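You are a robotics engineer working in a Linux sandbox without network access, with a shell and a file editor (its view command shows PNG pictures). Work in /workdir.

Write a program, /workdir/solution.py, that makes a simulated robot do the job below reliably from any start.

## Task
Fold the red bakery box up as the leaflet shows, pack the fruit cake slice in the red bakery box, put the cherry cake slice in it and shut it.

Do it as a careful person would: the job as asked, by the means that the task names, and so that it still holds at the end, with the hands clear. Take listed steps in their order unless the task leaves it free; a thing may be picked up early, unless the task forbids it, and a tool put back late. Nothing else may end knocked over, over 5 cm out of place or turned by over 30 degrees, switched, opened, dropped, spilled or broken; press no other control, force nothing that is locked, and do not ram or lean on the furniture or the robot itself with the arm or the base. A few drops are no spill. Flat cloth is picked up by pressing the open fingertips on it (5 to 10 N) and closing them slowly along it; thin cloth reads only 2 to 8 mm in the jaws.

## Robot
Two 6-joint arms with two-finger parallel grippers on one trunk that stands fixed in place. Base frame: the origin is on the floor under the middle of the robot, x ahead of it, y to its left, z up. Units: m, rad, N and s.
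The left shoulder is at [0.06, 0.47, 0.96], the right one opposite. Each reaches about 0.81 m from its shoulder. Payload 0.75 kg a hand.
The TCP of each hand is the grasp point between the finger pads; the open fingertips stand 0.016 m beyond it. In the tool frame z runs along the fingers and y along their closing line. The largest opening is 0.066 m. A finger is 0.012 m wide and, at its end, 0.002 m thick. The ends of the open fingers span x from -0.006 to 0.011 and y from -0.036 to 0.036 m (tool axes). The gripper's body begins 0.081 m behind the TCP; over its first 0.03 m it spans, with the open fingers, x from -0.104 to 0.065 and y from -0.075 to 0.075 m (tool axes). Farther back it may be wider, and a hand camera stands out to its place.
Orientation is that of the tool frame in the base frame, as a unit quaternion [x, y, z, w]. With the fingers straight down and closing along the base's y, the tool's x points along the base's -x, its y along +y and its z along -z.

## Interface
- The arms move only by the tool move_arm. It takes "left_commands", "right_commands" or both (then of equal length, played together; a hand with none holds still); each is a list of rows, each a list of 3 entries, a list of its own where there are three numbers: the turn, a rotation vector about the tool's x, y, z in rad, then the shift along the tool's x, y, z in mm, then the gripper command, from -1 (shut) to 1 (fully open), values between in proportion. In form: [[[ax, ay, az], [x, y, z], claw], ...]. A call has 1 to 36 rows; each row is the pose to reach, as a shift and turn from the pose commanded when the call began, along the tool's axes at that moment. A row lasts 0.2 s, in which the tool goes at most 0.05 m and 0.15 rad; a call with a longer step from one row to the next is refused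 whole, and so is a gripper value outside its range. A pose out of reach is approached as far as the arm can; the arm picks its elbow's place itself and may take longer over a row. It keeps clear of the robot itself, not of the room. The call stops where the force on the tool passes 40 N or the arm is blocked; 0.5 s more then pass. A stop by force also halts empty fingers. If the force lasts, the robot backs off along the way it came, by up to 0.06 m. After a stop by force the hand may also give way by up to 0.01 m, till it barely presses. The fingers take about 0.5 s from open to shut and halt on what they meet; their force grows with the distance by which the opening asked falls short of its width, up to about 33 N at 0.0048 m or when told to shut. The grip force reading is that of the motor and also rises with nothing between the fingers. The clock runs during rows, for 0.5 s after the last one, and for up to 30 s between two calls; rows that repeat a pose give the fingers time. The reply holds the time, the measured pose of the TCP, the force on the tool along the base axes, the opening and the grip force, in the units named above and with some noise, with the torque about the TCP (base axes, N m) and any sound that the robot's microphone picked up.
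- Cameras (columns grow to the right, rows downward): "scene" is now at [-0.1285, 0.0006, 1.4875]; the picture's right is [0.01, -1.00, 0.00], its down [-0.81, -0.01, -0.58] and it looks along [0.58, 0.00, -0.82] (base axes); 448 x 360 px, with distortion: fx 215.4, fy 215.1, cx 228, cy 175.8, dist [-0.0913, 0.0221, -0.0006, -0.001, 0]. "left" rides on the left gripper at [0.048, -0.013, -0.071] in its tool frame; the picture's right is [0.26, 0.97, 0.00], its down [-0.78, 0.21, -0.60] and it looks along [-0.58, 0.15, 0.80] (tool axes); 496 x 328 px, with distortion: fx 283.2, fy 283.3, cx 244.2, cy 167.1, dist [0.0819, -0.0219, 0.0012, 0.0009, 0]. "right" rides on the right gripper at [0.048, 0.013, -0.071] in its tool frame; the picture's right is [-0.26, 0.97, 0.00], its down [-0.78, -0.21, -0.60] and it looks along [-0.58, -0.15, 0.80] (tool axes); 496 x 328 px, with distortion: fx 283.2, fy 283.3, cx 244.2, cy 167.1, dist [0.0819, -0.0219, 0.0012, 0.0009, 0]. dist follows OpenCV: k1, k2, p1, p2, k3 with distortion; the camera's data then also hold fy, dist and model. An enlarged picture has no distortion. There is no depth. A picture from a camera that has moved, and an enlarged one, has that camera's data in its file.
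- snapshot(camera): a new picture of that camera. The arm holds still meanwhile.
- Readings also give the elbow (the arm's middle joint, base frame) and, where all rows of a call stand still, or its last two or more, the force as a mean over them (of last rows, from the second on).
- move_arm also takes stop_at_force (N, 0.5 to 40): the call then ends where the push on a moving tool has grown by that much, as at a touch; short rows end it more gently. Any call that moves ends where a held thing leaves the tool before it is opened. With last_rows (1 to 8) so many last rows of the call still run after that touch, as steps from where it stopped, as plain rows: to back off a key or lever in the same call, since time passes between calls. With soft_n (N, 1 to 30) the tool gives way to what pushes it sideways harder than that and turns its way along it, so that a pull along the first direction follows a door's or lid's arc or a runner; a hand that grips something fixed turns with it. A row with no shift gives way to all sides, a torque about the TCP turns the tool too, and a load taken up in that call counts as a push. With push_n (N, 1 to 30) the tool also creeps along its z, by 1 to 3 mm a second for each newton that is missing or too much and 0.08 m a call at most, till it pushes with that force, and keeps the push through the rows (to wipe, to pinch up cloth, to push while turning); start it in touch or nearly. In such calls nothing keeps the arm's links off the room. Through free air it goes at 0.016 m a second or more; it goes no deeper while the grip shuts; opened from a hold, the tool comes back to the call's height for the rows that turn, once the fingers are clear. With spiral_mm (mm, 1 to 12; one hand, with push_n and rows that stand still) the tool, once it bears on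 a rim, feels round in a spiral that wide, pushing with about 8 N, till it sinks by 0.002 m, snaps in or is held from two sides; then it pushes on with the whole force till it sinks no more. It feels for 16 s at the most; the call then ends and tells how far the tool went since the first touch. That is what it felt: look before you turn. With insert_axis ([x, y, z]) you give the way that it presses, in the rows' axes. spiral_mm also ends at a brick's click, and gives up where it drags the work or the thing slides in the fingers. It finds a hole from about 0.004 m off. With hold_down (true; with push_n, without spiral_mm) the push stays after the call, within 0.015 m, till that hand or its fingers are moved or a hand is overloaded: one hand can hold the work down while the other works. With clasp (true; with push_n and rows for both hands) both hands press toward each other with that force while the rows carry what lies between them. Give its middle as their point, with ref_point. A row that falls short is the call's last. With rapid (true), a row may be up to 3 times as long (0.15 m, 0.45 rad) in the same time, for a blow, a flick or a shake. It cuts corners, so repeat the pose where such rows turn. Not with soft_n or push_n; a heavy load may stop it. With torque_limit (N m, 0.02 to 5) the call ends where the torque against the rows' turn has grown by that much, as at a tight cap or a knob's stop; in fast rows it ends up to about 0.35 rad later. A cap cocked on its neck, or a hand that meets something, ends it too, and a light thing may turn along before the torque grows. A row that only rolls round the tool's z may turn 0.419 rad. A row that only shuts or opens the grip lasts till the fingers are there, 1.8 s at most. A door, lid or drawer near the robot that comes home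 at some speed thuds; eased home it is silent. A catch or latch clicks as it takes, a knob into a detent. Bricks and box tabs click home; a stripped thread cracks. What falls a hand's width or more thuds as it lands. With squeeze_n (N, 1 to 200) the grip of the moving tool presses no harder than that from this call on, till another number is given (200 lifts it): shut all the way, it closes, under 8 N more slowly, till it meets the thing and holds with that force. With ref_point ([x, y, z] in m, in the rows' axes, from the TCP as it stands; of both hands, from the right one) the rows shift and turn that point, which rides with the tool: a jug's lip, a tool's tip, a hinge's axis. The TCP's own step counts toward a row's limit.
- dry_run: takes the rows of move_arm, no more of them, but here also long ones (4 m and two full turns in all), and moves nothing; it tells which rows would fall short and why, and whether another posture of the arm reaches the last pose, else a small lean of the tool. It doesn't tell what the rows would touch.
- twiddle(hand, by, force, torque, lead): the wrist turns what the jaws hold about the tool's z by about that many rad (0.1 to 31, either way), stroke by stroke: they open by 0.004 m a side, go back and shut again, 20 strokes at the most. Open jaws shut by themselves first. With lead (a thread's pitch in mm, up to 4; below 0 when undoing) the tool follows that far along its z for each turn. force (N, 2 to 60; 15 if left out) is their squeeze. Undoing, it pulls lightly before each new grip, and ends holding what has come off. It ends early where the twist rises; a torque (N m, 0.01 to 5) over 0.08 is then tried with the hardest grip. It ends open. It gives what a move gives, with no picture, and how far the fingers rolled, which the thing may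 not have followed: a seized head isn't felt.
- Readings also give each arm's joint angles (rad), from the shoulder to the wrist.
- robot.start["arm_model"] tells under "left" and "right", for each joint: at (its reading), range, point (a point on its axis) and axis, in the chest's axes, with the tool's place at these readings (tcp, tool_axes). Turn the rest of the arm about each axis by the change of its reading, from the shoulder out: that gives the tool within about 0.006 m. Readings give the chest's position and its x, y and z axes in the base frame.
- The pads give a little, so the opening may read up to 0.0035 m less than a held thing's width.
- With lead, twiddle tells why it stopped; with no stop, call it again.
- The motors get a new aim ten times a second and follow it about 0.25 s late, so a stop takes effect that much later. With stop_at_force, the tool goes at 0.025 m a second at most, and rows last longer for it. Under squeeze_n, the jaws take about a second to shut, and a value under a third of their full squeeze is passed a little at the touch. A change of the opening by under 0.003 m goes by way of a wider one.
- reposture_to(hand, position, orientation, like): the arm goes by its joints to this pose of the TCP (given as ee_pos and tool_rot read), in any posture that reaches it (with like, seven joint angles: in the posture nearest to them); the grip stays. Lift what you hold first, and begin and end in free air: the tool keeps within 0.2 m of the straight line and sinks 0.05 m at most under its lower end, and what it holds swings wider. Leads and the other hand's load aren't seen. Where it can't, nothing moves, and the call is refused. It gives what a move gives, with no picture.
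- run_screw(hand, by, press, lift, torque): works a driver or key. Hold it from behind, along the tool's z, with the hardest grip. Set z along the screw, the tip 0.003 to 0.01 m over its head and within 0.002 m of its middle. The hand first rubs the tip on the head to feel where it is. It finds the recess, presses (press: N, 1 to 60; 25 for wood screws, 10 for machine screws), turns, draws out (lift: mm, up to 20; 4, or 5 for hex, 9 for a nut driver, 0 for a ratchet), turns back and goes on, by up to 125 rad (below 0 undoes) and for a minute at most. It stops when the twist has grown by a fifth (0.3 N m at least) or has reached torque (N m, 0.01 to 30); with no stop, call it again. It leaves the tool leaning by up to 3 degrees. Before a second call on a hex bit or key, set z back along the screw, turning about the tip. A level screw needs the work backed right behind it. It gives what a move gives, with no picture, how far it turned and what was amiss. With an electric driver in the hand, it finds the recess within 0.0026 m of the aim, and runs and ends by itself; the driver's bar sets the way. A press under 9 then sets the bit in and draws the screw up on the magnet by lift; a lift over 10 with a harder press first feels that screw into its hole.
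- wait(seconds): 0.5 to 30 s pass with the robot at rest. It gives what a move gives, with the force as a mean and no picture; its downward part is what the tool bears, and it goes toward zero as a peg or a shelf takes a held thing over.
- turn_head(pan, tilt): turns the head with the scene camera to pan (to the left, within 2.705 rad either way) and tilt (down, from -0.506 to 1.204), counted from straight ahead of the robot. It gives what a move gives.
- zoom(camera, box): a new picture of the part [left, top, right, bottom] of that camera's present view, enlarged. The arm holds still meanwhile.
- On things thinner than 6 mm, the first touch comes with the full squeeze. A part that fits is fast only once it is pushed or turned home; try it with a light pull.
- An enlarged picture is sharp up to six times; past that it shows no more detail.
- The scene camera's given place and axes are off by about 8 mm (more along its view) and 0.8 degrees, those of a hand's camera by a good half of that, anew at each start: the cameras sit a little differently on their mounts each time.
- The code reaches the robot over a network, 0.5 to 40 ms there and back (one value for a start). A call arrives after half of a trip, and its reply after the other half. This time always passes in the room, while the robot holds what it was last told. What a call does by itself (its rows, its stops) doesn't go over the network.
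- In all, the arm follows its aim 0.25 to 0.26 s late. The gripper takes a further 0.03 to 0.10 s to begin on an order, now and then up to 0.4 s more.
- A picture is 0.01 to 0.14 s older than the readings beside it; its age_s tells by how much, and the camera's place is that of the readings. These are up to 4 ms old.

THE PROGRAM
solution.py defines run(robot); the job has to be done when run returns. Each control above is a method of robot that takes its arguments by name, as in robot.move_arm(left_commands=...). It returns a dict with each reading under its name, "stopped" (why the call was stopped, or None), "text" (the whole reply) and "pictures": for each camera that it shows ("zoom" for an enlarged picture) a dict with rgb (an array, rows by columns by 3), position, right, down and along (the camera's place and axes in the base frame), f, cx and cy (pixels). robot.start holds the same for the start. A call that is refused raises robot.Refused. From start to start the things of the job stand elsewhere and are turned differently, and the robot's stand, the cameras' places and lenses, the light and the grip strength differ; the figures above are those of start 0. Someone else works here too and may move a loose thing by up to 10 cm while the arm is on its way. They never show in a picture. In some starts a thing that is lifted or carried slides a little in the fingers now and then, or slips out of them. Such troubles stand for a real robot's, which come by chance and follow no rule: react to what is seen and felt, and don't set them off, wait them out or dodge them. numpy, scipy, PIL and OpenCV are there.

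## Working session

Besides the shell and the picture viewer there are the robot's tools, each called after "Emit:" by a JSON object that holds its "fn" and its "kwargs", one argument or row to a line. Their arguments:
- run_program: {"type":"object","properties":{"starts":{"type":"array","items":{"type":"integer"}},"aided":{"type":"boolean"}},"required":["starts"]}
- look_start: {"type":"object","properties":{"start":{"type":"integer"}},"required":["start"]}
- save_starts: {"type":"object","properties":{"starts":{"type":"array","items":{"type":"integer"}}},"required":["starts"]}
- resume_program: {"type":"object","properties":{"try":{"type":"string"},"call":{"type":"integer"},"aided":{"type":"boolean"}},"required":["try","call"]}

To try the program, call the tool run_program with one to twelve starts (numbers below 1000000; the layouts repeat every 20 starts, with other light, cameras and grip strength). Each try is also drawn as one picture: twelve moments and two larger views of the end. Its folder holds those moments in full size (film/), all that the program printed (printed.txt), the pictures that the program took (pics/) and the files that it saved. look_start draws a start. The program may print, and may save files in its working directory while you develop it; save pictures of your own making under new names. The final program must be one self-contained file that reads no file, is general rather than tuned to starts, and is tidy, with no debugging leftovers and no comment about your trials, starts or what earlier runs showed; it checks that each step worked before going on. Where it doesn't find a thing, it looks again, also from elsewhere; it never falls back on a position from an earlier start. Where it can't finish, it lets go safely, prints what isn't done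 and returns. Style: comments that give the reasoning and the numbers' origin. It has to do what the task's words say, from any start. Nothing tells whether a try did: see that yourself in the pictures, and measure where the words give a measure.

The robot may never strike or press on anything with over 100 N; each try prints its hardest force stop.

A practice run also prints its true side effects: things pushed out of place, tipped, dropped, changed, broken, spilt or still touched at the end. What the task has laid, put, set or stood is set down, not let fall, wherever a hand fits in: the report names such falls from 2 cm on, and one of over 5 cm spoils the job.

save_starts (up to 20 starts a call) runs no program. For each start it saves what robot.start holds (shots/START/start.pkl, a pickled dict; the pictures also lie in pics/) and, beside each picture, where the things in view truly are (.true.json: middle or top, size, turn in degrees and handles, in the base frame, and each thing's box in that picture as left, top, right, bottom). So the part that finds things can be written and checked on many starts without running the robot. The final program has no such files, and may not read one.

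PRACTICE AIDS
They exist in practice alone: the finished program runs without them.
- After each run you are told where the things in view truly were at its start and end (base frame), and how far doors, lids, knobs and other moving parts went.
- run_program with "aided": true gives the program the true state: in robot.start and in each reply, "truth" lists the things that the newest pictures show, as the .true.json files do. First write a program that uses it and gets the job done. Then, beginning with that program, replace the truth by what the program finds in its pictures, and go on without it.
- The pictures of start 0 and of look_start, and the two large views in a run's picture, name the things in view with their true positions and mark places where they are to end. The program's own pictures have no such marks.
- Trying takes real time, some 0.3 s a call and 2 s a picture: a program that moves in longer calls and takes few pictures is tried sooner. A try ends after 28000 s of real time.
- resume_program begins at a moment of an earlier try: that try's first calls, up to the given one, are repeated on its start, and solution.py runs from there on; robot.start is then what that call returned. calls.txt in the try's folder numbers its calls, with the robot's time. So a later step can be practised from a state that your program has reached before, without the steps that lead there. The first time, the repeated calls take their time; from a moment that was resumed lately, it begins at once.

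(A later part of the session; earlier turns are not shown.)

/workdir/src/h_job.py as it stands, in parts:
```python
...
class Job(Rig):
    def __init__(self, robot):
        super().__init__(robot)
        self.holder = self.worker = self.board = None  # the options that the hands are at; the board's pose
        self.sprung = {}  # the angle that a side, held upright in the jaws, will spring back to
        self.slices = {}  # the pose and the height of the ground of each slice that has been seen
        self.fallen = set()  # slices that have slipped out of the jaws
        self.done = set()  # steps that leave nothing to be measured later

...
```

```bash
cd /workdir; for d in runs/109_start*; do echo "== ${d:9}"; sed -n '/== folding front earL/,/== raising the front/p' $d/log.txt | grep -E 'wait|measured front -?[0-9]|^!!' | sed -e 's/measured//' -e 's/ t0>/>/' -e 's/<r[^>]*>//' -e 's/: the force on the tool passed its limit//' -e 's/(the readings.*//' -e 's/\] .*feR.*/]/' | cut -c1-88 | grep -v 'wait.*r\[ *-\?[0-9]* -12[0-9] '; done
```

```text
== start65
#177 wait front=22 top=8 inner=7 r[  -2 -139   60] F[  0   0 -11] w49.9
#186 t233  front 5(6) top 1(0) inner 1(0) [366. 110.   4.] front=6 top=0 inner=0
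#202 wait feR=106 feL=107 front=85 top=75 inner=3 r[-26 -43  78] F[ -9 -15   6] w57.7
#211 t299  front 46(45) top 29(53) inner 28(1) [368. 107.   4.]
== start69
!! 168 stopped in row 5 (right hand) at 40 N 
#184 t212  front -0(0) top -1(-0) inner 2(0) [355. 107.   4.] 
#197 wait front=6 top=26 inner=20 r[   0 -139   67] F[-2 -6 -6] w50.4
#201 t228  front 0(0) top 6(8) inner 6(5) [356. 107.   4.] front=0 top=8 inner=5
#218 wait feR=105 feL=102 front=82 top=73 r[-25 -43  79] F[ -7 -12   6] w58.0
#224 t291  front 45(44) top 30(50) inner 28(8) [358. 106.   4.]
== start74
#190 wait  r[  -2 -136   66] F[ 0  0 -8] w50.0
#199 t233  front -1(0) top 1(0) inner 1(0) [382.  96.   4.] 
#211 wait  r[   1 -136   62] F[ 0 -1 -8] w50.2
#220 t255  front -1(0) top 1(0) inner 1(0) [382.  96.   5.] 
#232 wait  r[  -3 -136   65] F[ 4  1 -8] w50.0
#241 t278  front -0(0) top 0(0) inner 0(0) [383.  95.   5.]  
#253 wait  r[  -1 -135   57] F[ 1 -1 -7] w50.1
#262 t300  front 0(1) top 1(1) inner 1(1) [385.  93.   5.] 
!! 272 stopped in row 6 (right hand) at 40 N 
#290 t318  front 0(1) top 1(1) inner 1(1) [385.  93.   5.] 
#303 wait front=24 top=9 inner=8 r[ -26 -137   63] F[ 0  0 -9] w50.4
#312 t341  front 6(7) top 1(0) inner 1(1) [385.  90.   4.] front=7 top=0 inner=1 
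!! 322 stopped in row 26 (right hand): the held thing left the tool; the commanded pose 
#331 wait sideR=80 feR=100 feL=105 front=83 top=73 r[-25 -42  80] F[ -9 -12   6] w57.9
#340 t409  front 43(44) top 30(53) inner 29(2) [387.  90.   4.]
== start77
#192 wait front=5 top=26 inner=22 r[   2 -140   65] F[-2 -6 -6] w50.5
#196 t243  front 0(-0) top 7(8) inner 7(7) [372.  99.   4.] front=-0 top=8 inner=7
#213 wait sideL=79 feR=108 feL=107 front=86 top=69 inner=10 r[-25 -42  78] F[ -8 -12   6
#219 t306  front 46(46) top 32(51) inner 31(9) [374.  98.   4.]
== start79
#226 wait front=6 top=25 inner=18 r[   1 -141   66] F[-3 -7 -7] w50.8
#230 t264  front 1(0) top 5(8) inner 5(4) [396.  96.   4.] front=0 top=8 inner=4
#247 wait feR=104 feL=102 front=72 top=83 r[-50 -44  79] F[ -8 -14   6] w58.1
#253 t328  front 39(38) top 32(55) inner 31(6) [399.  94.   3.]
== start82
!! 194 stopped in row 5 (right hand) at 40 N 
#212 t297  front -1(0) top -1(0) inner 1(0) [320. 170.  -2.] 
#225 wait top=3 inner=6 r[   1 -137   66] F[ 0  1 -8] w49.8
#234 t320  front -0(0) top 4(3) inner 4(6) [321. 170.  -1.] 
#259 wait sideL=78 feR=99 feL=102 front=80 top=71 inner=11 r[ 50 -43  81] F[ -8 -12   5]
#268 t406  front 46(42) top 28(50) inner 26(9) [340. 110. -14.]
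== start87
#186 wait front=5 top=20 inner=28 r[   1 -140   65] F[-3 -7 -6] w50.4
#190 t230  front 1(-0) top 6(5) inner 6(10) [367. 106.  -2.] front=-0 top=5 inner=10
#207 wait feR=105 feL=105 front=79 top=75 inner=16 r[-26 -42  79] F[ -7 -13   5] w58.3
#213 t293  front 42(41) top 32(50) inner 31(12) [370. 106.  -2.]
== start88
#213 wait top=4 inner=12 r[  -1 -137   68] F[ 0 -1 -6] w49.6
#222 t252  front -1(0) top 8(4) inner 8(12) [372. 127.  -2.] 
#247 wait feR=101 feL=104 front=71 top=79 inner=18  r[  0 -42  80] F[ -9 -12   5] w57.9
#256 t320  front 35(34) top 35(55) inner 34(14) [364.  75.   4.]
#268 wait feR=101 feL=104 front=80 top=70 r[ -1 -39  77] F[-11 -14   5] w57.8
#277 t347  front 42(42) top 36(55) inner 35(14) [365.  73.   4.]
== start90
#223 wait top=6 inner=3 r[   0 -137   66] F[ 2  1 -7] w50.2
#227 t271  front 0(0) top 4(6) inner 4(3) [378.  96.   4.] 
#244 wait feR=106 feL=108 front=85 top=72 r[-26 -42  79] F[ -8 -12   6] w58.0
#250 t335  front 45(45) top 32(52) inner 31(6) [381.  94.   4.]
== start92
#198 wait front=5 top=21 inner=29 r[  29 -140   69] F[-1 -6 -5] w50.4
#207 t248  front -0(0) top 7(5) inner 7(10) [357. 109.   5.] front=0 top=5 inner=10
!! 226 stopped in row 20 (right hand) at 40 N 
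#242 t295  front 19(22) top 10(8) inner 10(13) [370. 125.  16.] 
#259 wait feR=97 feL=96 front=56 top=86 inner=19 r[-51 -45  80] F[ -6 -13   6] w58.4
#265 t359  front 26(27) top 35(53) inner 35(13) [371. 126.  16.]
#272 wait feR=107 feL=105 front=82 top=71 r[-26 -41  80] F[ -7 -13   5] w58.2
#278 t378  front 42(44) top 37(54) inner 36(13) [371. 125.  16.]
== start93
#176 wait front=7 top=24 inner=24 r[   0 -138   68] F[-1 -5 -6] w49.9
#180 t228  front -1(-0) top 7(7) inner 8(8) [364. 111.   3.] front=-0 top=7 inner=8
#197 wait feR=103 feL=105 front=82 top=70 inner=12  r[-26 -43  80] F[ -7 -13   5] w58.0
#203 t291  front 45(44) top 32(51) inner 31(10) [368. 109.   3.]
== start95
#193 wait top=15 inner=40 r[ -21 -139   65] F[ 0 -4 -6] w50.4
#197 t232  front -0(0) top 7(-1) inner 8(16) [378. 107.   4.] top=-1 inner=16
!! 208 stopped in row 20 (right hand) at 40 N 
#224 t283  front 18(22) top 10(1) inner 10(19) [383. 115.   3.] 
#241 wait feR=98 feL=98 front=67 top=69 inner=30 r[-25 -43  80] F[ -7 -12   5] w57.9
#247 t346  front 32(32) top 34(44) inner 33(21) [386. 114.   3.]
#254 wait feR=104 feL=104 front=86 top=56 inner=23 r[-27 -41  80] F[ -9 -13   6] w58.0
#260 t364  front 45(46) top 34(44) inner 33(21) [386. 113.   3.]
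```

```bash
cd /workdir; sed -n '/== raising the front/,/== raising the back/p' runs/109_start88/log.txt | cut -c1-150; for d in runs/109_start*; do echo -n "${d:14} "; sed -n '/== creasing the lid/,/== folding wingL/p' $d/log.txt | grep -E 'wait|measured' | sed -E -e 's/.*wait.*(wing.=[0-9]+).* (w[0-9.]+)$/[\1 \2]/' -e 's/.*measured.*(wing.) ([0-9]+\([0-9]+\)).*/\2/' | tr '\n' ' ' | cut -c1-170; echo; done
```

```text
== raising the front wall #277 t347 real 490
#277 plan r1.7/g34/az90t20[-35,-83,61] l0.9/g17/az-120t12[36,36,4] 1s
!! 292 stopped in row 1 (right hand): the held thing left the tool; the commanded pose is now the measured one
!! 306 stopped in row 7 (right hand): the force on the tool passed its limit at 40 N (the readings are from after the
#313 wait sideR=88 sideL=88 feR=90 feL=90 front=90 top=70 inner=108 r[-34 -70  71] F[ 2  4 -7] w29.6
#320 t402 measured sideL 78(88) feR 79(90) feL 79(90) front 89(90) top 55(70) inner 55(108) [366.  73.   4.] 
#320 plan l0.1/g62/az0t0[0,-70,56] 0s
#335 t415 measured front 87(90) top 80(70) inner 100(108) [367.  74.   4.] 
#335 plan l0.3/g62/az0t0[0,-70,56] 0s
#350 t431 measured front 90(90) top 85(70) inner 95(108) [366.  74.   4.] 
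== locking the front wall #350 t431 real 574
#350 plan l0.8/g19/az0t0[89,109,33] r0.7/g16/az0t0[-50,-71,29] 1s
#362 wait sideR=91 beR=160 top=75 inner=106 <r 364 75 z1 4 t0> l[51 43 36] F[-8 10  4] w0.0
#366 t454 measured beR 93(94) top 85(75) inner 95(106) [366.  75.   4.] beR=94
== folding back earR #366 t454 real 602
#366 plan l1.5/g18/az-120t37[-100,109,32] r-0.7/g16/az0t0[-50,-71,29] 8s
#372 wait beL=158 l[-57  38  34] F[-3  4  5] w0.0
#376 t473 measured beL 91(92) top 85(75) inner 95(105) [366.  75.   4.] beL=92
== folding back earL #376 t473 real 640
#376 plan l1.4/g35/az0t0[-25,-71,29] 0s
!! 383 heard: click, click
#385 wait beR=110 beL=110 top=80 inner=101 back=91 <r 359 162 z76 3 t91> l[-25 116 147] F[-7  2 19] w8.9
#392 t501 measured top 85(75) inner 95(104) back 36(38) lid 1(-1) [366.  77.   4.] beR=92 beL=91 top=75 inner=104 back=38 <r 363 77 z1 4 t0>
== raising the back wall #392 t501 real 675
65 54(53) [wingR=172 w2.7] 98(99) 54(51) [wingL=75 w0.0] 55(51) [wingL=143 w6.3] 82(82) [wingL=172 w5.6] 100(100) 

69 55(53) [wingR=172 w4.3] 98(100) 52(51) [wingL=114 w18.6] 66(65) [wingL=172 w4.5] 100(101) 

74 51(53) [wingR=172 w4.0] 99(100) 54(53) [wingL=172 w2.2] 98(99) 

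77 54(53) [wingR=167 w2.5] 97(97) 56(52) [wingL=172 w3.9] 100(100) 

79 54(53) [wingR=172 w3.9] 99(100) 52(52) [wingL=172 w3.6] 99(100) 

82 54(53) [wingR=172 w4.4] 99(100) 54(52) [wingL=168 w2.8] 94(95) 

87 54(52) [wingR=172 w3.0] 99(100) 52(52) [wingL=121 w16.0] 71(69) [wingL=172 w4.5] 100(100) 

88 55(53) [wingR=172 w3.8] 98(100) 56(52) [wingL=166 w4.2] 97(96) 

90 54(53) [wingR=77 w0.1] 55(53) [wingR=172 w2.8] 98(100) 56(52) [wingL=69 w0.1] 55(52) [wingL=172 w3.2] 100(100) 

92 54(52) [wingR=172 w2.6] 99(100) 54(52) [wingL=172 w3.4] 100(100) 

93 52(52) [wingR=159 w3.9] 92(92) 50(52) [wingL=164 w2.5] 95(95) 

95 54(52) [wingR=172 w3.0] 99(100) 54(52) [wingL=167 w2.4] 97(97) 
```

```bash
cd /workdir; for d in runs/109_start*; do echo -n "${d:14} "; sed -n '1,/== folding front earR/p' $d/log.txt | grep -E 'wait|measured side|^!!' | sed -E -e 's/.*wait.*(side.=[0-9]+).* (w[0-9.]+)$/[\1 \2]/' -e 's/.*wait.* (w[0-9.]+)$/[- \1]/' -e 's/.*measured (side.) (-?[0-9]+\(-?[0-9]+\)).*/\2/' -e 's/!! ([0-9]+) stopped in (row [0-9]+).*/STOP#\1 \2/' -e 's/side//' | tr '\n' ' ' | cut -c1-200; echo; done; grep -B3 -A3 '^!!' runs/109_start88/log.txt | head -8 | cut -c1-140
```

```text
65 [R=8 w38.6] 6(8) [R=140 w30.6] 81(82) [L=6 w38.7] 6(6) [L=137 w30.7] 79(80) [R=90 w0.1] 82(82) 

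69 [L=6 w38.8] 6(6) [L=139 w30.9] 80(81) [R=8 w38.5] 8(8) [R=136 w31.0] 78(79) [R=90 w0.0] 79(79) 

74 [R=3 w39.3] 2(3) [R=29 w47.6] 10(10) [R=141 w29.7] 82(82) [L=8 w38.2] 8(8) [L=134 w30.0] 78(78) [R=91 w0.1] 82(82) 

77 [L=3 w38.9] 3(3) [L=24 w47.6] 6(7) [L=140 w30.8] 81(82) [R=8 w38.1] 7(8) [R=135 w29.8] 79(79) [R=90 w0.0] 79(79) 

79 [L=6 w39.2] 6(6) STOP#49 row 5 0(0) 6(7) [L=32 w47.9] 12(13) [L=137 w29.8] 79(80) [R=7 w38.7] 6(7) [R=135 w30.4] 78(78) [R=91 w0.0] 78(79) 

82 [R=8 w38.9] 6(8) [R=139 w29.5] 81(81) [L=8 w38.5] 8(8) [L=140 w30.1] 81(81) [R=89 w0.2] 80(81) 

87 [R=5 w38.8] 5(5) [R=27 w47.9] 9(9) [R=140 w30.8] 80(82) [L=26 w48.3] 9(9) [L=139 w30.7] 81(81) [R=91 w0.0] 81(82) 

88 [R=9 w38.8] STOP#34 row 2 9(9) 1(0) [R=29 w47.6] 10(10) [R=139 w30.3] 80(81) [L=6 w39.2] 6(6) [L=136 w29.7] 79(79) [R=90 w0.1] 81(81) 

90 [- w39.6] 1(0) [L=5 w38.8] 4(5) [L=29 w48.0] 10(11) [L=136 w29.4] 79(80) [R=9 w38.3] 7(9) [R=136 w29.9] 79(79) [R=90 w0.0] 79(80) 

92 [R=26 w48.1] 9(9) [R=138 w30.1] 79(80) [- w39.1] 2(1) [L=7 w39.3] 7(7) [L=138 w30.5] 80(80) [R=90 w0.0] 80(81) 

93 [R=8 w39.3] 7(8) [R=139 w29.9] 81(81) [L=8 w38.3] 6(8) [L=136 w30.0] 79(79) [R=90 w0.0] 81(81) 

95 [L=5 w38.8] 5(5) [L=30 w47.6] 11(12) [L=136 w30.1] 78(80) [R=9 w38.5] 8(9) [R=136 w30.7] 79(79) [R=90 w0.0] 79(79) 

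== finding the box #13 t10 real 14
#13 plan l0.5/g61/az180t6[102,0,3] 0s
#33 wait sideR=9 <r 331 135 z1 45 t0> <f 535 -81 z20 -59 t0> <c 615 -39 z20 -66 t0> l[91  0 12] F[-1  6 16] w38.8
!! 34 stopped in row 2 (left hand): the force on the tool passed its limit at 40 N (the readings are from after the 
>> raising sideR: stopped in row 2 (left hand): the force on the tool passed its limit at 40 N (the readings are from after the stop); the c
#41 t40 measured sideR 9(9) [326. 131.  45.]  <r 328 131 z2 45 t0>
#45 t40 measured sideL 1(0) [326. 131.  45.] 
--
```

```bash
cd /workdir; wc -l src/*.py; cat src/g_paths.py
```

```text
   252 src/a_arms.py
   166 src/b_card.py
   344 src/c_vision.py
   147 src/d_world.py
   210 src/e_planner.py
   216 src/f_rig.py
   433 src/g_paths.py
   784 src/h_job.py
  2552 total
# --------------------------------------------------------------------------------------------- the hands' paths

# Each function yields (cost, waypoints) for the ways in which one hand could do a thing. Creased card springs back
# to about 0.6 of its bend beyond the first 12 degrees, so a panel that is to stand upright is bent to about 140.

def upright_tool(flip, lean=0., slant=0.):
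    """Fingers down and closing along y, leaning towards +y and slanting about their closing line."""
    return rx(rad(lean)) @ tool_frame(-UP, [0, flip, 0]) @ ry(rad(slant * flip))


def touching(angles, name, x, y, R):
    """The place of the tips at which the shut fingers just touch a panel's outer face."""
    Q, t = frames(angles)[name]
    points = SHUT_FINGERS @ (Q.T @ R).T + [x, y, 0]
    depths = points[outside(RIMS[name], points) < 0, 2]
    return Q @ [x, y, -CARD / 2 - (depths.max() if len(depths) else 0)] + t


def pushing(angles, name, xy, R, off=0., away=0., touch=()):
    """Shut fingers on a panel's outer face, or `off` it and `away` along the tool."""
    return Way(touching(angles, name, *xy, R) - inward(angles, name) * off - R[:, 2] * away, R, -1, angles,
               (name,) + touch)


def standing_walls(angles):
    return tuple(name for name in SIDES if angles[name] > 70) + (('front',) if angles['inner'] > 80 else ())


def wall_grips(angles, walls):
    """Three waypoints: over a standing wall, astride it, and shut on it at half its height."""
    for name, along, slant, flip in product(walls, (0, -12, 12, -25, 25, -50, 50), range(-50, 51, 10), (1, -1)):
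        if name == 'front':
            R, p, touch = upright_tool(flip, 0, slant), np.array([along, -70.6, 29]), FRONT_WALL
            above = p + UP * 55
        else:
            R, touch = tool_frame(-UP, [flip, 0, 0]) @ ry(rad(slant)), (name,)
            p = np.array([PANELS[name].hinge[0], along, 27])
            above = p - R[:, 2] * 65
        yield .1 + abs(slant) / 40 + abs(along) / 150, [
            Way(at, R, claw, angles, touch) for at, claw in ((above, claw_for(36)), (p, claw_for(36)), (p, -1))]


FLOOR_SPOTS = [(.2 * (abs(x) + abs(y)) / 36, (x, y)) for x, y in product((0, -36, 36), repeat=2)]


def hold_paths(spots, states, walls=()):
    """The box slides at a touch, so one hand holds it: by pressing on its floor, or by a wall."""
    for R, (cost, xy) in product(orientations(), spots):
        p = np.array([*xy, CARD - (SHUT_FINGERS @ R[2]).min()])
        yield cost + tilt_of(R) / 40, ([Way(p - R[:, 2] * away, R, -1, states[0], ('table',)) for away in (70, 12)]
                                       + [Way(p, R, -1, angles, ('table',)) for angles in states])
    for cost, ways in wall_grips(states[0], walls):
        yield cost, ways + [ways[2]._replace(angles=angles) for angles in states[1:]]


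def move_paths(angles, goal):
    """The box is led by a standing wall. While it is flat a fingertip slides it, without turning it."""
    walls = standing_walls(angles)

    def along(way, t):
        return way._replace(p=placed(way.p, goal * t), R=rz(goal[2] * t) @ way.R, carried=goal * t)

    for cost, ways in wall_grips(angles, walls) if walls else hold_paths([(0, (0, 30)), (.2, (0, 0))], [angles]):
        yield cost, ways + [along(ways[2], t) for t in (.33, .67, 1)] + [along(way, 1) for way in ways[1::-1]]


def survey_paths(angles, spot):
    """Poses from which a hand's camera looks at a spot of the flat box."""
    for R, distance in product(orientations((0, 15, 30, 45)), (230, 320)):
        ray = R @ unit([-.46, 0, .89])  # the part of the camera's view that the fingers leave free
        if ray[2] < -.55:
            p = np.array([*spot, 0]) - ray * distance - R @ [45, 0, -87]
            yield tilt_of(R) / 30 + 4 * max(0, ray[2] + .75) + (distance - 230) / 90, [Way(p, R, 1, angles)] * 2


# The free edge by which a flat panel is lifted, and the direction from there to its crease.
FREE_EDGE = {'sideR': ((127.8, 0), (-1, 0, 0)), 'sideL': ((-127.8, 0), (1, 0, 0)), 'inner': ((0, -181.2), (0, 1, 0))}


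def edge_height(angles, name):
    return on_panel(angles, name, *FREE_EDGE[name][0], -CARD / 2)[2]


def edge_tool(d, lean, slant, flip):
    """Jaws that close along d and point `lean` towards it, and the direction from the rear finger to the other."""
    ahead = d * np.cos(rad(lean)) + UP * np.sin(rad(lean))
    return tool_frame(d * np.sin(rad(lean)) - UP * np.cos(rad(lean)), ahead * flip) @ ry(rad(slant)), ahead


def pry_paths(angles, name):
    """No finger gets under flat card. So one fingertip pins the card just beyond the crease, the other's rubber pad
    is squeezed against the cut edge, and the hand leans over the pin: friction carries the edge up."""
    xy, d = map(np.array, FREE_EDGE[name])
    touch, span = ('table',) + family(name), 58
    for along, slant, flip, most in product((0, -14, 14), (0, -8, 8), (1, -1), (24, 20)):
        pin = np.r_[xy + d[:2] * span + np.abs(d[1::-1]) * along, CARD]

        def way(lean, slack, up=0., push=0.):
            (R, ahead), width = edge_tool(d, lean, slant, flip), span + slack
            up += 5 * abs(R[2, 0]) + max(0, ahead[2] * width - CARD)
            return Way(pin - ahead * width / 2 + UP * up, R, claw_for(width if slack else 40), angles, touch,
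                       (d * .2 * (not slack) - UP) * push)

        yield abs(slant) / 10 + abs(along) / 50 + (24 - most) / 8, (
            [way(6, 7, 60), way(6, 7, 10), way(6, 7, 0, 3), way(6, 7, 0, 16), way(-1, 7, 0, 18)]
            + [way(-lean, 0, 0, 15) for lean in (1, most / 2, most)] + [way(-most, 2, 7), way(8 - most, 2, 55)])


def wedges(angles, name):
    """The rear finger of the open jaws goes under a raised edge like a wedge.

    Yields a cost, the waypoints that get it there, a function that makes further ones, and the hand's stance."""
    xy, d = map(np.array, FREE_EDGE[name])
    touch = ('table',) + family('front' if name == 'inner' else name)
    for along, lean, slant, flip in product((0, -25, 25, -50, 50), (40, 32, 24), range(-20, 21, 10), (1, -1)):
        R, ahead = edge_tool(d, lean, slant, flip)

        def way(state, depth=12, width=50, push=0., back=0., up=0.):
            Q, lowest = frames(state)[name][0], 1.3 + 5 * abs(R[2, 0])
            edge = on_panel(state, name, *(xy + np.abs(d[1::-1]) * along), -CARD / 2)
            under = min(Q @ d, np.cross(np.cross(UP, d), ahead), key=lambda down: down @ Q[:, 2])
            p, force = edge + depth * under, Q[:, 2] * push
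            if p[2] < lowest:  # on the table the wedge jams if driven on, so it is only brought to bear on the edge
                p = edge + under * max(0, edge[2] - lowest) / -under[2] + d * 2.5
                p[2], force = lowest, (d * 5 * (not back) - UP * 3) * (not up)
            return Way(p - d * back + UP * up + ahead * width / 2, R, claw_for(width), state, touch, force)

        yield ((40 - lean) / 30 + abs(slant) / 20 + abs(along) / 100,
               [way(angles, back=16, up=up) for up in (60, 12, 0)] + [way(angles)], way, (along, lean, slant, flip))


def side_paths(angles, name):
    """A side is swept over as far as its ears allow, which is 140 degrees."""
    for cost, ways, way, _ in wedges(angles, name):
        rest = bent(angles, **{name: 84})
        yield cost, ways + [way(bent(angles, **{name: max(a, angles[name])}), 12, width, push) for a, width, push in (
            (25, 50, 3), (45, 50, 4), (70, 46, 4), (100, 38, 4), (120, 30, 4), (137, 30, 5), (120, 30, 2), (100, 36, 0)
        )] + [way(rest, 14, 40, 0, *clear) for clear in ((0, 0), (10, 0), (25, 45))]


def lift_paths(angles):
    """The front is twice as long as a side, so a fingertip pushed against its cut edge lifts it by friction alone."""
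    for cost, ways, way, _ in wedges(angles, 'inner'):
        # The push is a force, since the arm is four times as stiff one way as another. It eases as the card curls.
        lifting = [way(bent(angles, front=front), depth, push=1.5)._replace(force=np.array([0, push, 1.5]))
                   for front, depth, push in ((5, 4, 6), (11, 5, 6), (17, 8, 4), (24, 12, 2), (31, 12, 1))]
        yield cost, ways + lifting + [way(lifting[-1].angles, back=25, up=up) for up in (0, 30)]


def front_paths(angles):
    """The front wall gets its top crease and is stood up.

    Its tabs only reach the floor if the outer of the two creases along its top has been bent past square, and once
    the wall stands the ears are in the way of that. So the jaws first slide over the half raised wall, and press it
    back on to the table by a fingertip next to that crease, with the inner layer upright between them."""
    for cost, ways, way, (along, lean, slant, flip) in wedges(angles, 'inner'):
        def press(share, last=0., beyond=7., width=14., push=8., ahead_push=0.):
            front, (R, ahead) = (88 - lean) * share, edge_tool(np.array([0, 1, 0]), lean * share - last, slant, flip)
            state = bent(angles, front=front, top=(90 + last) * (1 - share) if width < 20 else 48)
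            p = on_panel(state, 'front', along, -125.2 + beyond, CARD / 2 + 5 * abs(R[2, 0]))
            return Way(p - ahead * width / 2, R, claw_for(width) if width > CARD else -1, state, ways[0].touch,
                       np.array([0, ahead_push, -push * (1 - share)]))

        creased, creasings = angles, [(0, [])]
        if angle_of(angles, 'roll') < 35:
            creased, raised = bent(angles, front=8, top=50, inner=3), bent(angles, front=88 - lean)
            first = ([way(bent(angles, front=max(a, angles['front'])), push=1.5) for a in (16, 34)]
                     + [way(raised, depth, width, 1.5) for depth, width in ((12, 50), (20, 16), (62, 14))]
                     + [press(share) for share in (.75, .5, .25, 0)] + [press(0, 0, 1.5, CARD)])
            last = [press(0, 0, 5, 50, 0), way(creased, 30, back=12)]
            creasings = [(extra, first + [press(0, most, 1.5, CARD, 8, 7)] + last) for extra, most in ((0, 13), (1, 6))]
        # The push goes in close to the new crease, or that gives instead of the wall.
        raising = [way(bent(creased, front=max(a, creased['front']), top=top, inner=3), 41, 58, push)
                   for a, top, push in ((20, 55, 2), (42, 59, 3), (65, 61, 3), (87, 62, 3), (68, 56, 1))]
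        leaving = [way(bent(creased, front=47), 41, 58, 0, *clear) for clear in ((0, 0), (14, 0), (28, 55))]
        for extra, creasing in creasings:
            yield cost + extra, ways + creasing + raising + leaving


def ear_paths(angles, name):
    """A fingertip pushes an upright ear round, far past square, and comes back with it. A back ear goes farther:
    if it rests more than 10 degrees short of square, its corner digs into the rising back wall."""
    xy, rest = np.sign(PANELS[name].outline[1]) * [108, 109], bent(angles, **{name: 70})
    for extra, most in ((0, 155), (.6, 147), (1.5, 138)) if name in BACK_EARS else ((0, 138),):
        states = between_states(angles, bent(angles, **{name: most}), 7)
        for R in orientations((0, 12, 22, 30, 37, 44)):
            first, last = [inward(state, name) @ R[:, 2] for state in (states[0], states[-1])]
            if first > -.8 and last > -.45:
                yield extra + 2 * max(0, .2 - last) + tilt_of(R) / 40, (
                    [pushing(angles, name, xy, R, 18, 60), pushing(angles, name, xy, R, 16)]
                    + [pushing(state, name, xy, R) for state in states]
                    + [pushing(rest, name, xy, R, 8), pushing(rest, name, xy, R, 12, 55)])


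def roll_paths(angles):
    """One finger rolls the inner layer over and down. The other one backs the front wall from outside, but only
    at the end: a pad that bears on the wall sticks there, and keeps the hand from sinking."""
    roll, front = angle_of(angles, 'roll'), angles['front']
    for x, slant, flip in product((-35, 35), range(-30, 31, 10), (1, -1)):
        def way(front, roll, lean, width=None, back=0., up=0., push=0., gap=0.):
            state, R = bent(angles, front=front, roll=roll), upright_tool(flip, lean, slant)
            ahead, leading = R[:, 1] * flip, on_panel(state, 'inner', x, -167, -CARD / 2) + [0, -back, up]
            width = (leading[1] + 75.5 + gap) / ahead[1] if width is None else width
            return Way(leading - ahead * width / 2, R, claw_for(width), state, ('table',) + FRONT_WALL, -UP * push)

        yield 1.2 + abs(slant) / 30, [
            way(front, roll, 20, 64, 22, 58), way(front, roll, 20, 64, *((18, 0) if front + roll < 120 else (0, 18))),
            way(75, roll + 12, 20, 64, 1), way(90, max(75, roll + 18), 20, 64, push=2),
            way(90, max(100, roll + 20), 20, 60, push=5), way(90, 125, 20, push=7, gap=7),
            way(90, 145, 20, push=7, gap=4), way(90, 160, 19, push=6, gap=1), way(90, 180, -6, push=6),
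            way(90, 180, 0, 30, -10), way(90, 180, 0, 30, -10, 50)]


def seat_paths(angles):
    """Shut fingertips, set across the wall's top, press its inner layer down."""
    for x, lean, slant, flip in product((0, -25, 25), range(-30, 31, 10), (0, 10, 20), (1, -1)):
        R = ry(rad(lean)) @ rx(rad(-slant)) @ tool_frame(-UP, [flip, 0, 0])
        yield abs(x) / 60 + abs(lean) / 30 + slant / 20, [
            Way(np.array([x, -69.5, 56 + up]), R, -1, angles, FRONT_WALL, -UP * push)
            for up, push in ((50, 0), (9, 0), (0, 3), (9, 0), (50, 0))]


def tip_paths(angles):
    """The lid is too heavy for a pad's friction. So the empty tray is tipped over on to it, the table bends the
    back crease, and the lid comes up as the tray is set down again."""
    crease, rest = np.array([0, 74, CARD / 2]), bent(angles, back=36)
    for cost, ways in wall_grips(angles, ('front',)):
        held = ways[2]
        tipped = [held._replace(p=crease + rx(-rad(t)) @ (held.p - crease), R=rx(-rad(t)) @ held.R, angles=FLAT,
                                force=-UP * min(8, t / 3)) for t in np.linspace(0, 97, 7)[1:]]
        seated = [held._replace(R=rx(rad(t)) @ held.R, angles=rest, force=-UP * 10) for t in (0, 8, 8)]
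        yield cost, ways + tipped + tipped[-2::-1] + seated + [way._replace(angles=rest) for way in ways[::-1]]


def lean_paths(angles):
    """A fingertip leans the lid forward from behind, which sets it steeper and starts its own crease."""
    steps = ((52, 4), (65, 12), (72, 25), (78, 37), (83, 47), (72, 40), (56, 28), (42, 19))
    states = [angles] + [bent(angles, back=back, lid=max(lid, angles['lid'])) for back, lid in steps]
    for R, x in product(orientations((30, 40, 50), range(225, 316, 15)), (0, -20, 20)):
        def way(state, *clear):
            return pushing(state, 'flap', (x, 270), R, *clear, touch=('lid',))

        yield abs(tilt_of(R) - 42) / 30 + abs(R[0, 2]) + abs(x) / 50, (
            [way(angles, 14, 55), way(angles, 12)] + [way(state) for state in states]
            + [way(states[-1], 12), way(states[-1], 16, 55)])


def pinch_paths(name, xy, states, slants, width):
    """The jaws take a panel of the lid from beyond the lid's end, and turn with it through these states."""
    for slant, flip in product(slants, (1, -1)):
        grip = tool_frame(rz(rad(slant)) @ [0, -1, 0], UP * flip)

        def way(state, claw, away=0.):
            R = frames(state)[name][0] @ grip
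            return Way(on_panel(state, name, *xy) - R[:, 2] * away, R, claw, state, (name, 'lid'))

        yield abs(slant) / 40, ([way(states[0], claw_for(width), away) for away in (65, 0)]
                                + [way(state, -1) for state in states]
                                + [way(states[-1], claw_for(width), away) for away in (0, 50)])


def twist_paths(angles, wing):
    """The wrist's roll gives a pinched wing its first bend."""
    side = np.sign(PANELS[wing].hinge[0])
    for extra, back in ((-1.5, angles['back']), (-.7, 80)):
        states = between_states(angles, bent(angles, back=back, **{wing: 112}), 6)
        states += between_states(states[-1], bent(angles, **{wing: 56}), 3)[1:]
        for cost, ways in pinch_paths(wing, (101 * side, 232), states, -side * np.arange(10, 41, 5), 30):
            yield cost + extra, ways


def clamp_paths(angles, wing):
    """The jaws squeeze a wing flat against the lid, after which it rests a little past square and clears the wall."""
    out = np.array([np.sign(PANELS[wing].hinge[0]), 0, 0])
    for flip, (extra, steeper) in product((1, -1), ((-1.5, 8), (-.7, 35))):
        def way(state, tilt=0., width=None, off=0., away=0., push=0.):
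            # The pads stand astride the crease, on the two outer faces, 28 mm from it. The blunt corner tends to
            # slip out of them, and the box yields, so the hand pushes after it.
            half, F = rad(180 - state[wing]) / 2, frames(state)['lid'][0]
            c, s = np.cos(half), np.sin(half)
            R = rx(-rad(tilt)) @ tool_frame(-F[:, 1], F @ (UP * c + out * s) * flip)
            inwards = F @ (UP * s - out * c)
            p = on_panel(state, 'lid', 72 * out[0], 233) + inwards * (28 * c - CARD / 2 * s - 5 - off)
            return Way(p - R[:, 2] * away, R, claw_for(56 * s + CARD * c if width is None else width), state,
                       (wing, 'lid') + ('flap',) * (off == 0), inwards * push)

        def at(angle):
            return bent(angles, back=min(88, angles['back'] + steeper), **{wing: angle})

        rest = bent(angles, **{wing: 96})
        yield extra, [way(angles, 10, 64, 32, 50), way(angles, 10, 64, 32), way(angles, 10, 64),
                      way(at(angles[wing]), 10, push=5), way(at(100), 7, push=8), way(at(125), 3, push=7),
                      way(at(150), push=4), way(at(172), 0, 0, push=2), way(at(140), 2), way(at(105), 7, 50),
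                      way(rest, 7, 62, 30), way(rest, 7, 62, 30, 60)]


def flap_paths(angles):
    """The pinched flap is stood up while the lid leans back.

    The lid has no catch. The flap is creased only lightly, so that its spring wedges it behind the front wall."""
    bend, rest = bent(angles, back=18, lid=6, flap=106), bent(angles, back=30, lid=10, flap=52)
    states = between_states(angles, bend, 6) + between_states(bend, rest, 3)[1:]
    for x in (0, -15, 15):
        for cost, ways in pinch_paths('flap', (x, 291), states, (0, -10, 10, -20, 20), 36):
            yield cost + abs(x) / 60, ways


# The slices lie side by side along y, 12 mm apart: that leaves room for a finger on either side of each, and for
# the wings. They are carried no higher than it takes to pass over the 54 mm walls.
SLICE_PLACE, CARRY_HEIGHT = {'fruit': (30., 2.), 'cherry': (-30., 2.)}, 68.


def grasps(angles, kind, pose, z):
    """Ways to take a slice across its width and lift it, and the tool's slant and height on the slice."""
    for lean, slant, flip in product((0, -6, 6, -12, 12), (0, -12, 12, -22, 22, -30, 30), (1, -1)):
        R, height, touch = rz(pose[2]) @ upright_tool(flip, lean, slant), 8 + abs(lean) / 6, (kind, 'board', 'floor')
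        p = np.array([*pose[:2], z + height])
        ways = [Way(p - R[:, 2] * 70, R, 1, angles), Way(p, R, 1, angles, touch + SIDES),
                Way(p, R, -1, angles, touch), Way(p + UP * 28, R, -1, angles, touch)]
        yield abs(lean) / 10 + abs(slant) / 40, ways, upright_tool(flip, 0, slant), height


def pack_paths(angles, kind, pose, z):
    """A slice is taken at `pose` (in the box frame), carried over the wall and set down in its place."""
    for (cost, ways, grip, height), turn in product(grasps(angles, kind, pose, z), (90, -90)):
        R = rz(rad(turn)) @ grip
        over, down = [np.array([*SLICE_PLACE[kind], level + height]) for level in (CARRY_HEIGHT, CARD - 2)]
        # Farther out than 165 mm, the half diagonals of box and slice, the slice passes the box at any height.
        share = min(1, 165 / norm(pose[:2]))
        near = np.r_[pose[:2] * share, over[2]]
        halfway = blend(ways[3], (over, R), 1 - share)[1]
        touch, free = SIDES + ('fruit', 'cherry'), claw_for(SLICE[1] + 7)
        yield cost, ways + [Way(near, halfway, -1, angles), Way(over, R, -1, angles), Way(down, R, -1, angles, touch),
                            Way(down + UP * 2, R, free, angles, touch), Way(over + UP * 10, R, free, angles)]


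def drag_paths(angles, kind, pose, z, away, distance):
    """A slice beyond the reach of an upright hand is drawn nearer by a fingertip that rests on its middle."""
    for tilt, swing, flip, upright in product(range(10, 50, 3), (0, -15, 15, -30, 30), (1, -1), (0, 12, 24)):
        ahead = rz(rad(swing)) @ away

        def way(share, up=0., push=0.):
            t = rad(max(0, tilt - upright * share))
            R = tool_frame(ahead * np.sin(t) - UP * np.cos(t), np.cross(UP, ahead) * flip)
            corner = SHUT_FINGERS[np.argmin(SHUT_FINGERS @ R[2])] * [1, 0, 1]
            p = np.array([*pose[:2], z + SLICE[2] + up]) - away * (3 + distance * share) - R @ corner
            return Way(p, R, -1, angles, (kind, 'board'), -UP * push)

        yield tilt / 50 + abs(swing) / 100 + upright / 80, (
            [way(0, 45), way(0, 5)] + [way(share, 0, 6) for share in (0, .5, 1)] + [way(1, 45)])


def at_least(angles, **least):
    return bent(angles, **{name: max(angle, angles[name]) for name, angle in least.items()})


def swing_states(angles):
    """The states, waypoint for waypoint, as the lid is swung over the box. The back wall gives first."""
    on = [at_least(angles, back=back, lid=lid) for back, lid in ((44, 24), (66, 27), (83, 33), (89, 45))]
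    return [angles] * 3 + on[:3] + on[2:3] * 4 + on[3:]


def swing_paths(states):
    """Shut fingers go in under the lid like a shovel, far enough from its edge not to slip off whichever crease
    gives more."""
    for R, x in product(orientations((30, 40, 48), range(225, 316, 15)), (-40, 0, 40)):
        yield abs(tilt_of(R) - 40) / 30 + abs(R[0, 2]) + abs(x) / 100, [
            pushing(state, 'lid', (x, 238), R, *clear, touch=('flap',))
            for state, clear in zip(states, [(14, 55), (12, 0)] + [()] * 9)]


def steady_paths(states):
    """The jaws hold the front wall till the push on the lid points down, and lean out from under the flap."""
    steps = ([(0, 36, -70.6, 88, 0), (0, 36, -70.6, 33, 0)] + [(0, 0, -70.6, 33, 8)] * 4
             + [(8, 40, -68, 35, 0), (32, 44, -70, 55, 0), (36, 44, -108, 90, 0)] + [(30, 36, -135, 130, 0)] * 2)
    for x, slant, flip, keep in product((0, -12, 12), range(-30, 31, 10), (1, -1), (0, 1)):
        yield abs(slant) / 40 + abs(x) / 60, [
            Way(np.array([x, y, z]), upright_tool(flip, lean, slant * (keep or not lean)), claw_for(width), state,
                FRONT_WALL, -UP * push) for (lean, width, y, z, push), state in zip(steps, states)]


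# Lid and flap, and the push on the flap. Its tip has to be inside the front wall when the lid is at 72.
TUCK = ((47, 62, 1), (51, 76, 2), (56, 93, 3), (62, 106, 4), (67, 110, 4), (72, 108, 3), (78, 104, 2))


def press_paths(angles):
    """Shut fingers press the lid home, near its front edge."""
    shut = bent(angles, **SHUT)
    for R in orientations((0, 12, 24, 36)):
        p = np.array([0, -42, 54 - (SHUT_FINGERS @ R[2]).min()])
        yield tilt_of(R) / 40, [Way(p + UP * up, R, -1, state, ('lid', 'flap'), -UP * push) for up, state, push in (
            (52, angles, 0), (28, angles, 0), (0, shut, 4), (55, shut, 0))]


def tuck_paths(angles):
    """With the jaws astride the flap's crease, the front finger presses the flap in while the rear one brings the
    lid down. The lid would spring up again, so that finger stays on it while the other steps out over the wall."""
    states, shut = [at_least(angles, lid=lid, flap=flap) for lid, flap, _ in TUCK], bent(angles, **SHUT)
    for x, slant, lean, flip in product((-25, 0, 25), range(-30, 31, 10), (18, 26), (1, -1)):
        touch = ('flap', 'lid') + FRONT_WALL

        def on_flap(state, push=0., up=0.):
            R = upright_tool(flip, lean, slant)
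            p = on_panel(state, 'flap', x, 288, -CARD / 2 - 1) + R[:, 1] * flip * 16 + UP * up
            return Way(p, R, claw_for(32), state, touch, inward(state, 'flap') * push)

        def on_lid(state, lean, width, z, push):
            R = upright_tool(flip, lean, slant)
            p = np.array([x, -32, z + 5 * abs(R[2, 0])]) - R[:, 1] * flip * width / 2
            return Way(p, R, claw_for(width), state, touch, -UP * push)

        yield abs(slant) / 40 + abs(x) / 60, (
            [on_flap(angles, 0, 45), on_flap(angles, 0, 14)]
            + [on_flap(state, step[2]) for state, step in zip(states, TUCK)]
            + [on_lid(states[-1], 12, 38, 69, 2), on_lid(states[-1], 5, 50, 65, 2), on_lid(shut, 3, 58, 54, 4),
               on_lid(shut, 3, 58, 105, 0)])


def backstop_paths(states):
    """Shut fingers stand behind the back wall, or the tuck would push the box away."""
    for R in orientations((15, 25, 35), range(225, 316, 15)):
        fingers = SHUT_FINGERS @ R.T
        y = 75.5 - fingers[fingers[:, 2] < 16, 1].min()

        def way(state, off=0., up=0., push=0.):
            p = np.array([0, y + off + 51 * np.cos(rad(state['back'])), 37 + up])
            return Way(p, R, -1, state, ('back', 'lid'), np.array([0, -push, 0]))

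        yield abs(tilt_of(R) - 25) / 30 + abs(R[0, 2]), (
            [way(states[0], 25, 50)] * 2 + [way(states[2], 10)] + [way(state, push=2) for state in states[3:9]]
            + [way(state, 1) for state in states[9:-1]] + [way(states[-1], 25, 60)])
```

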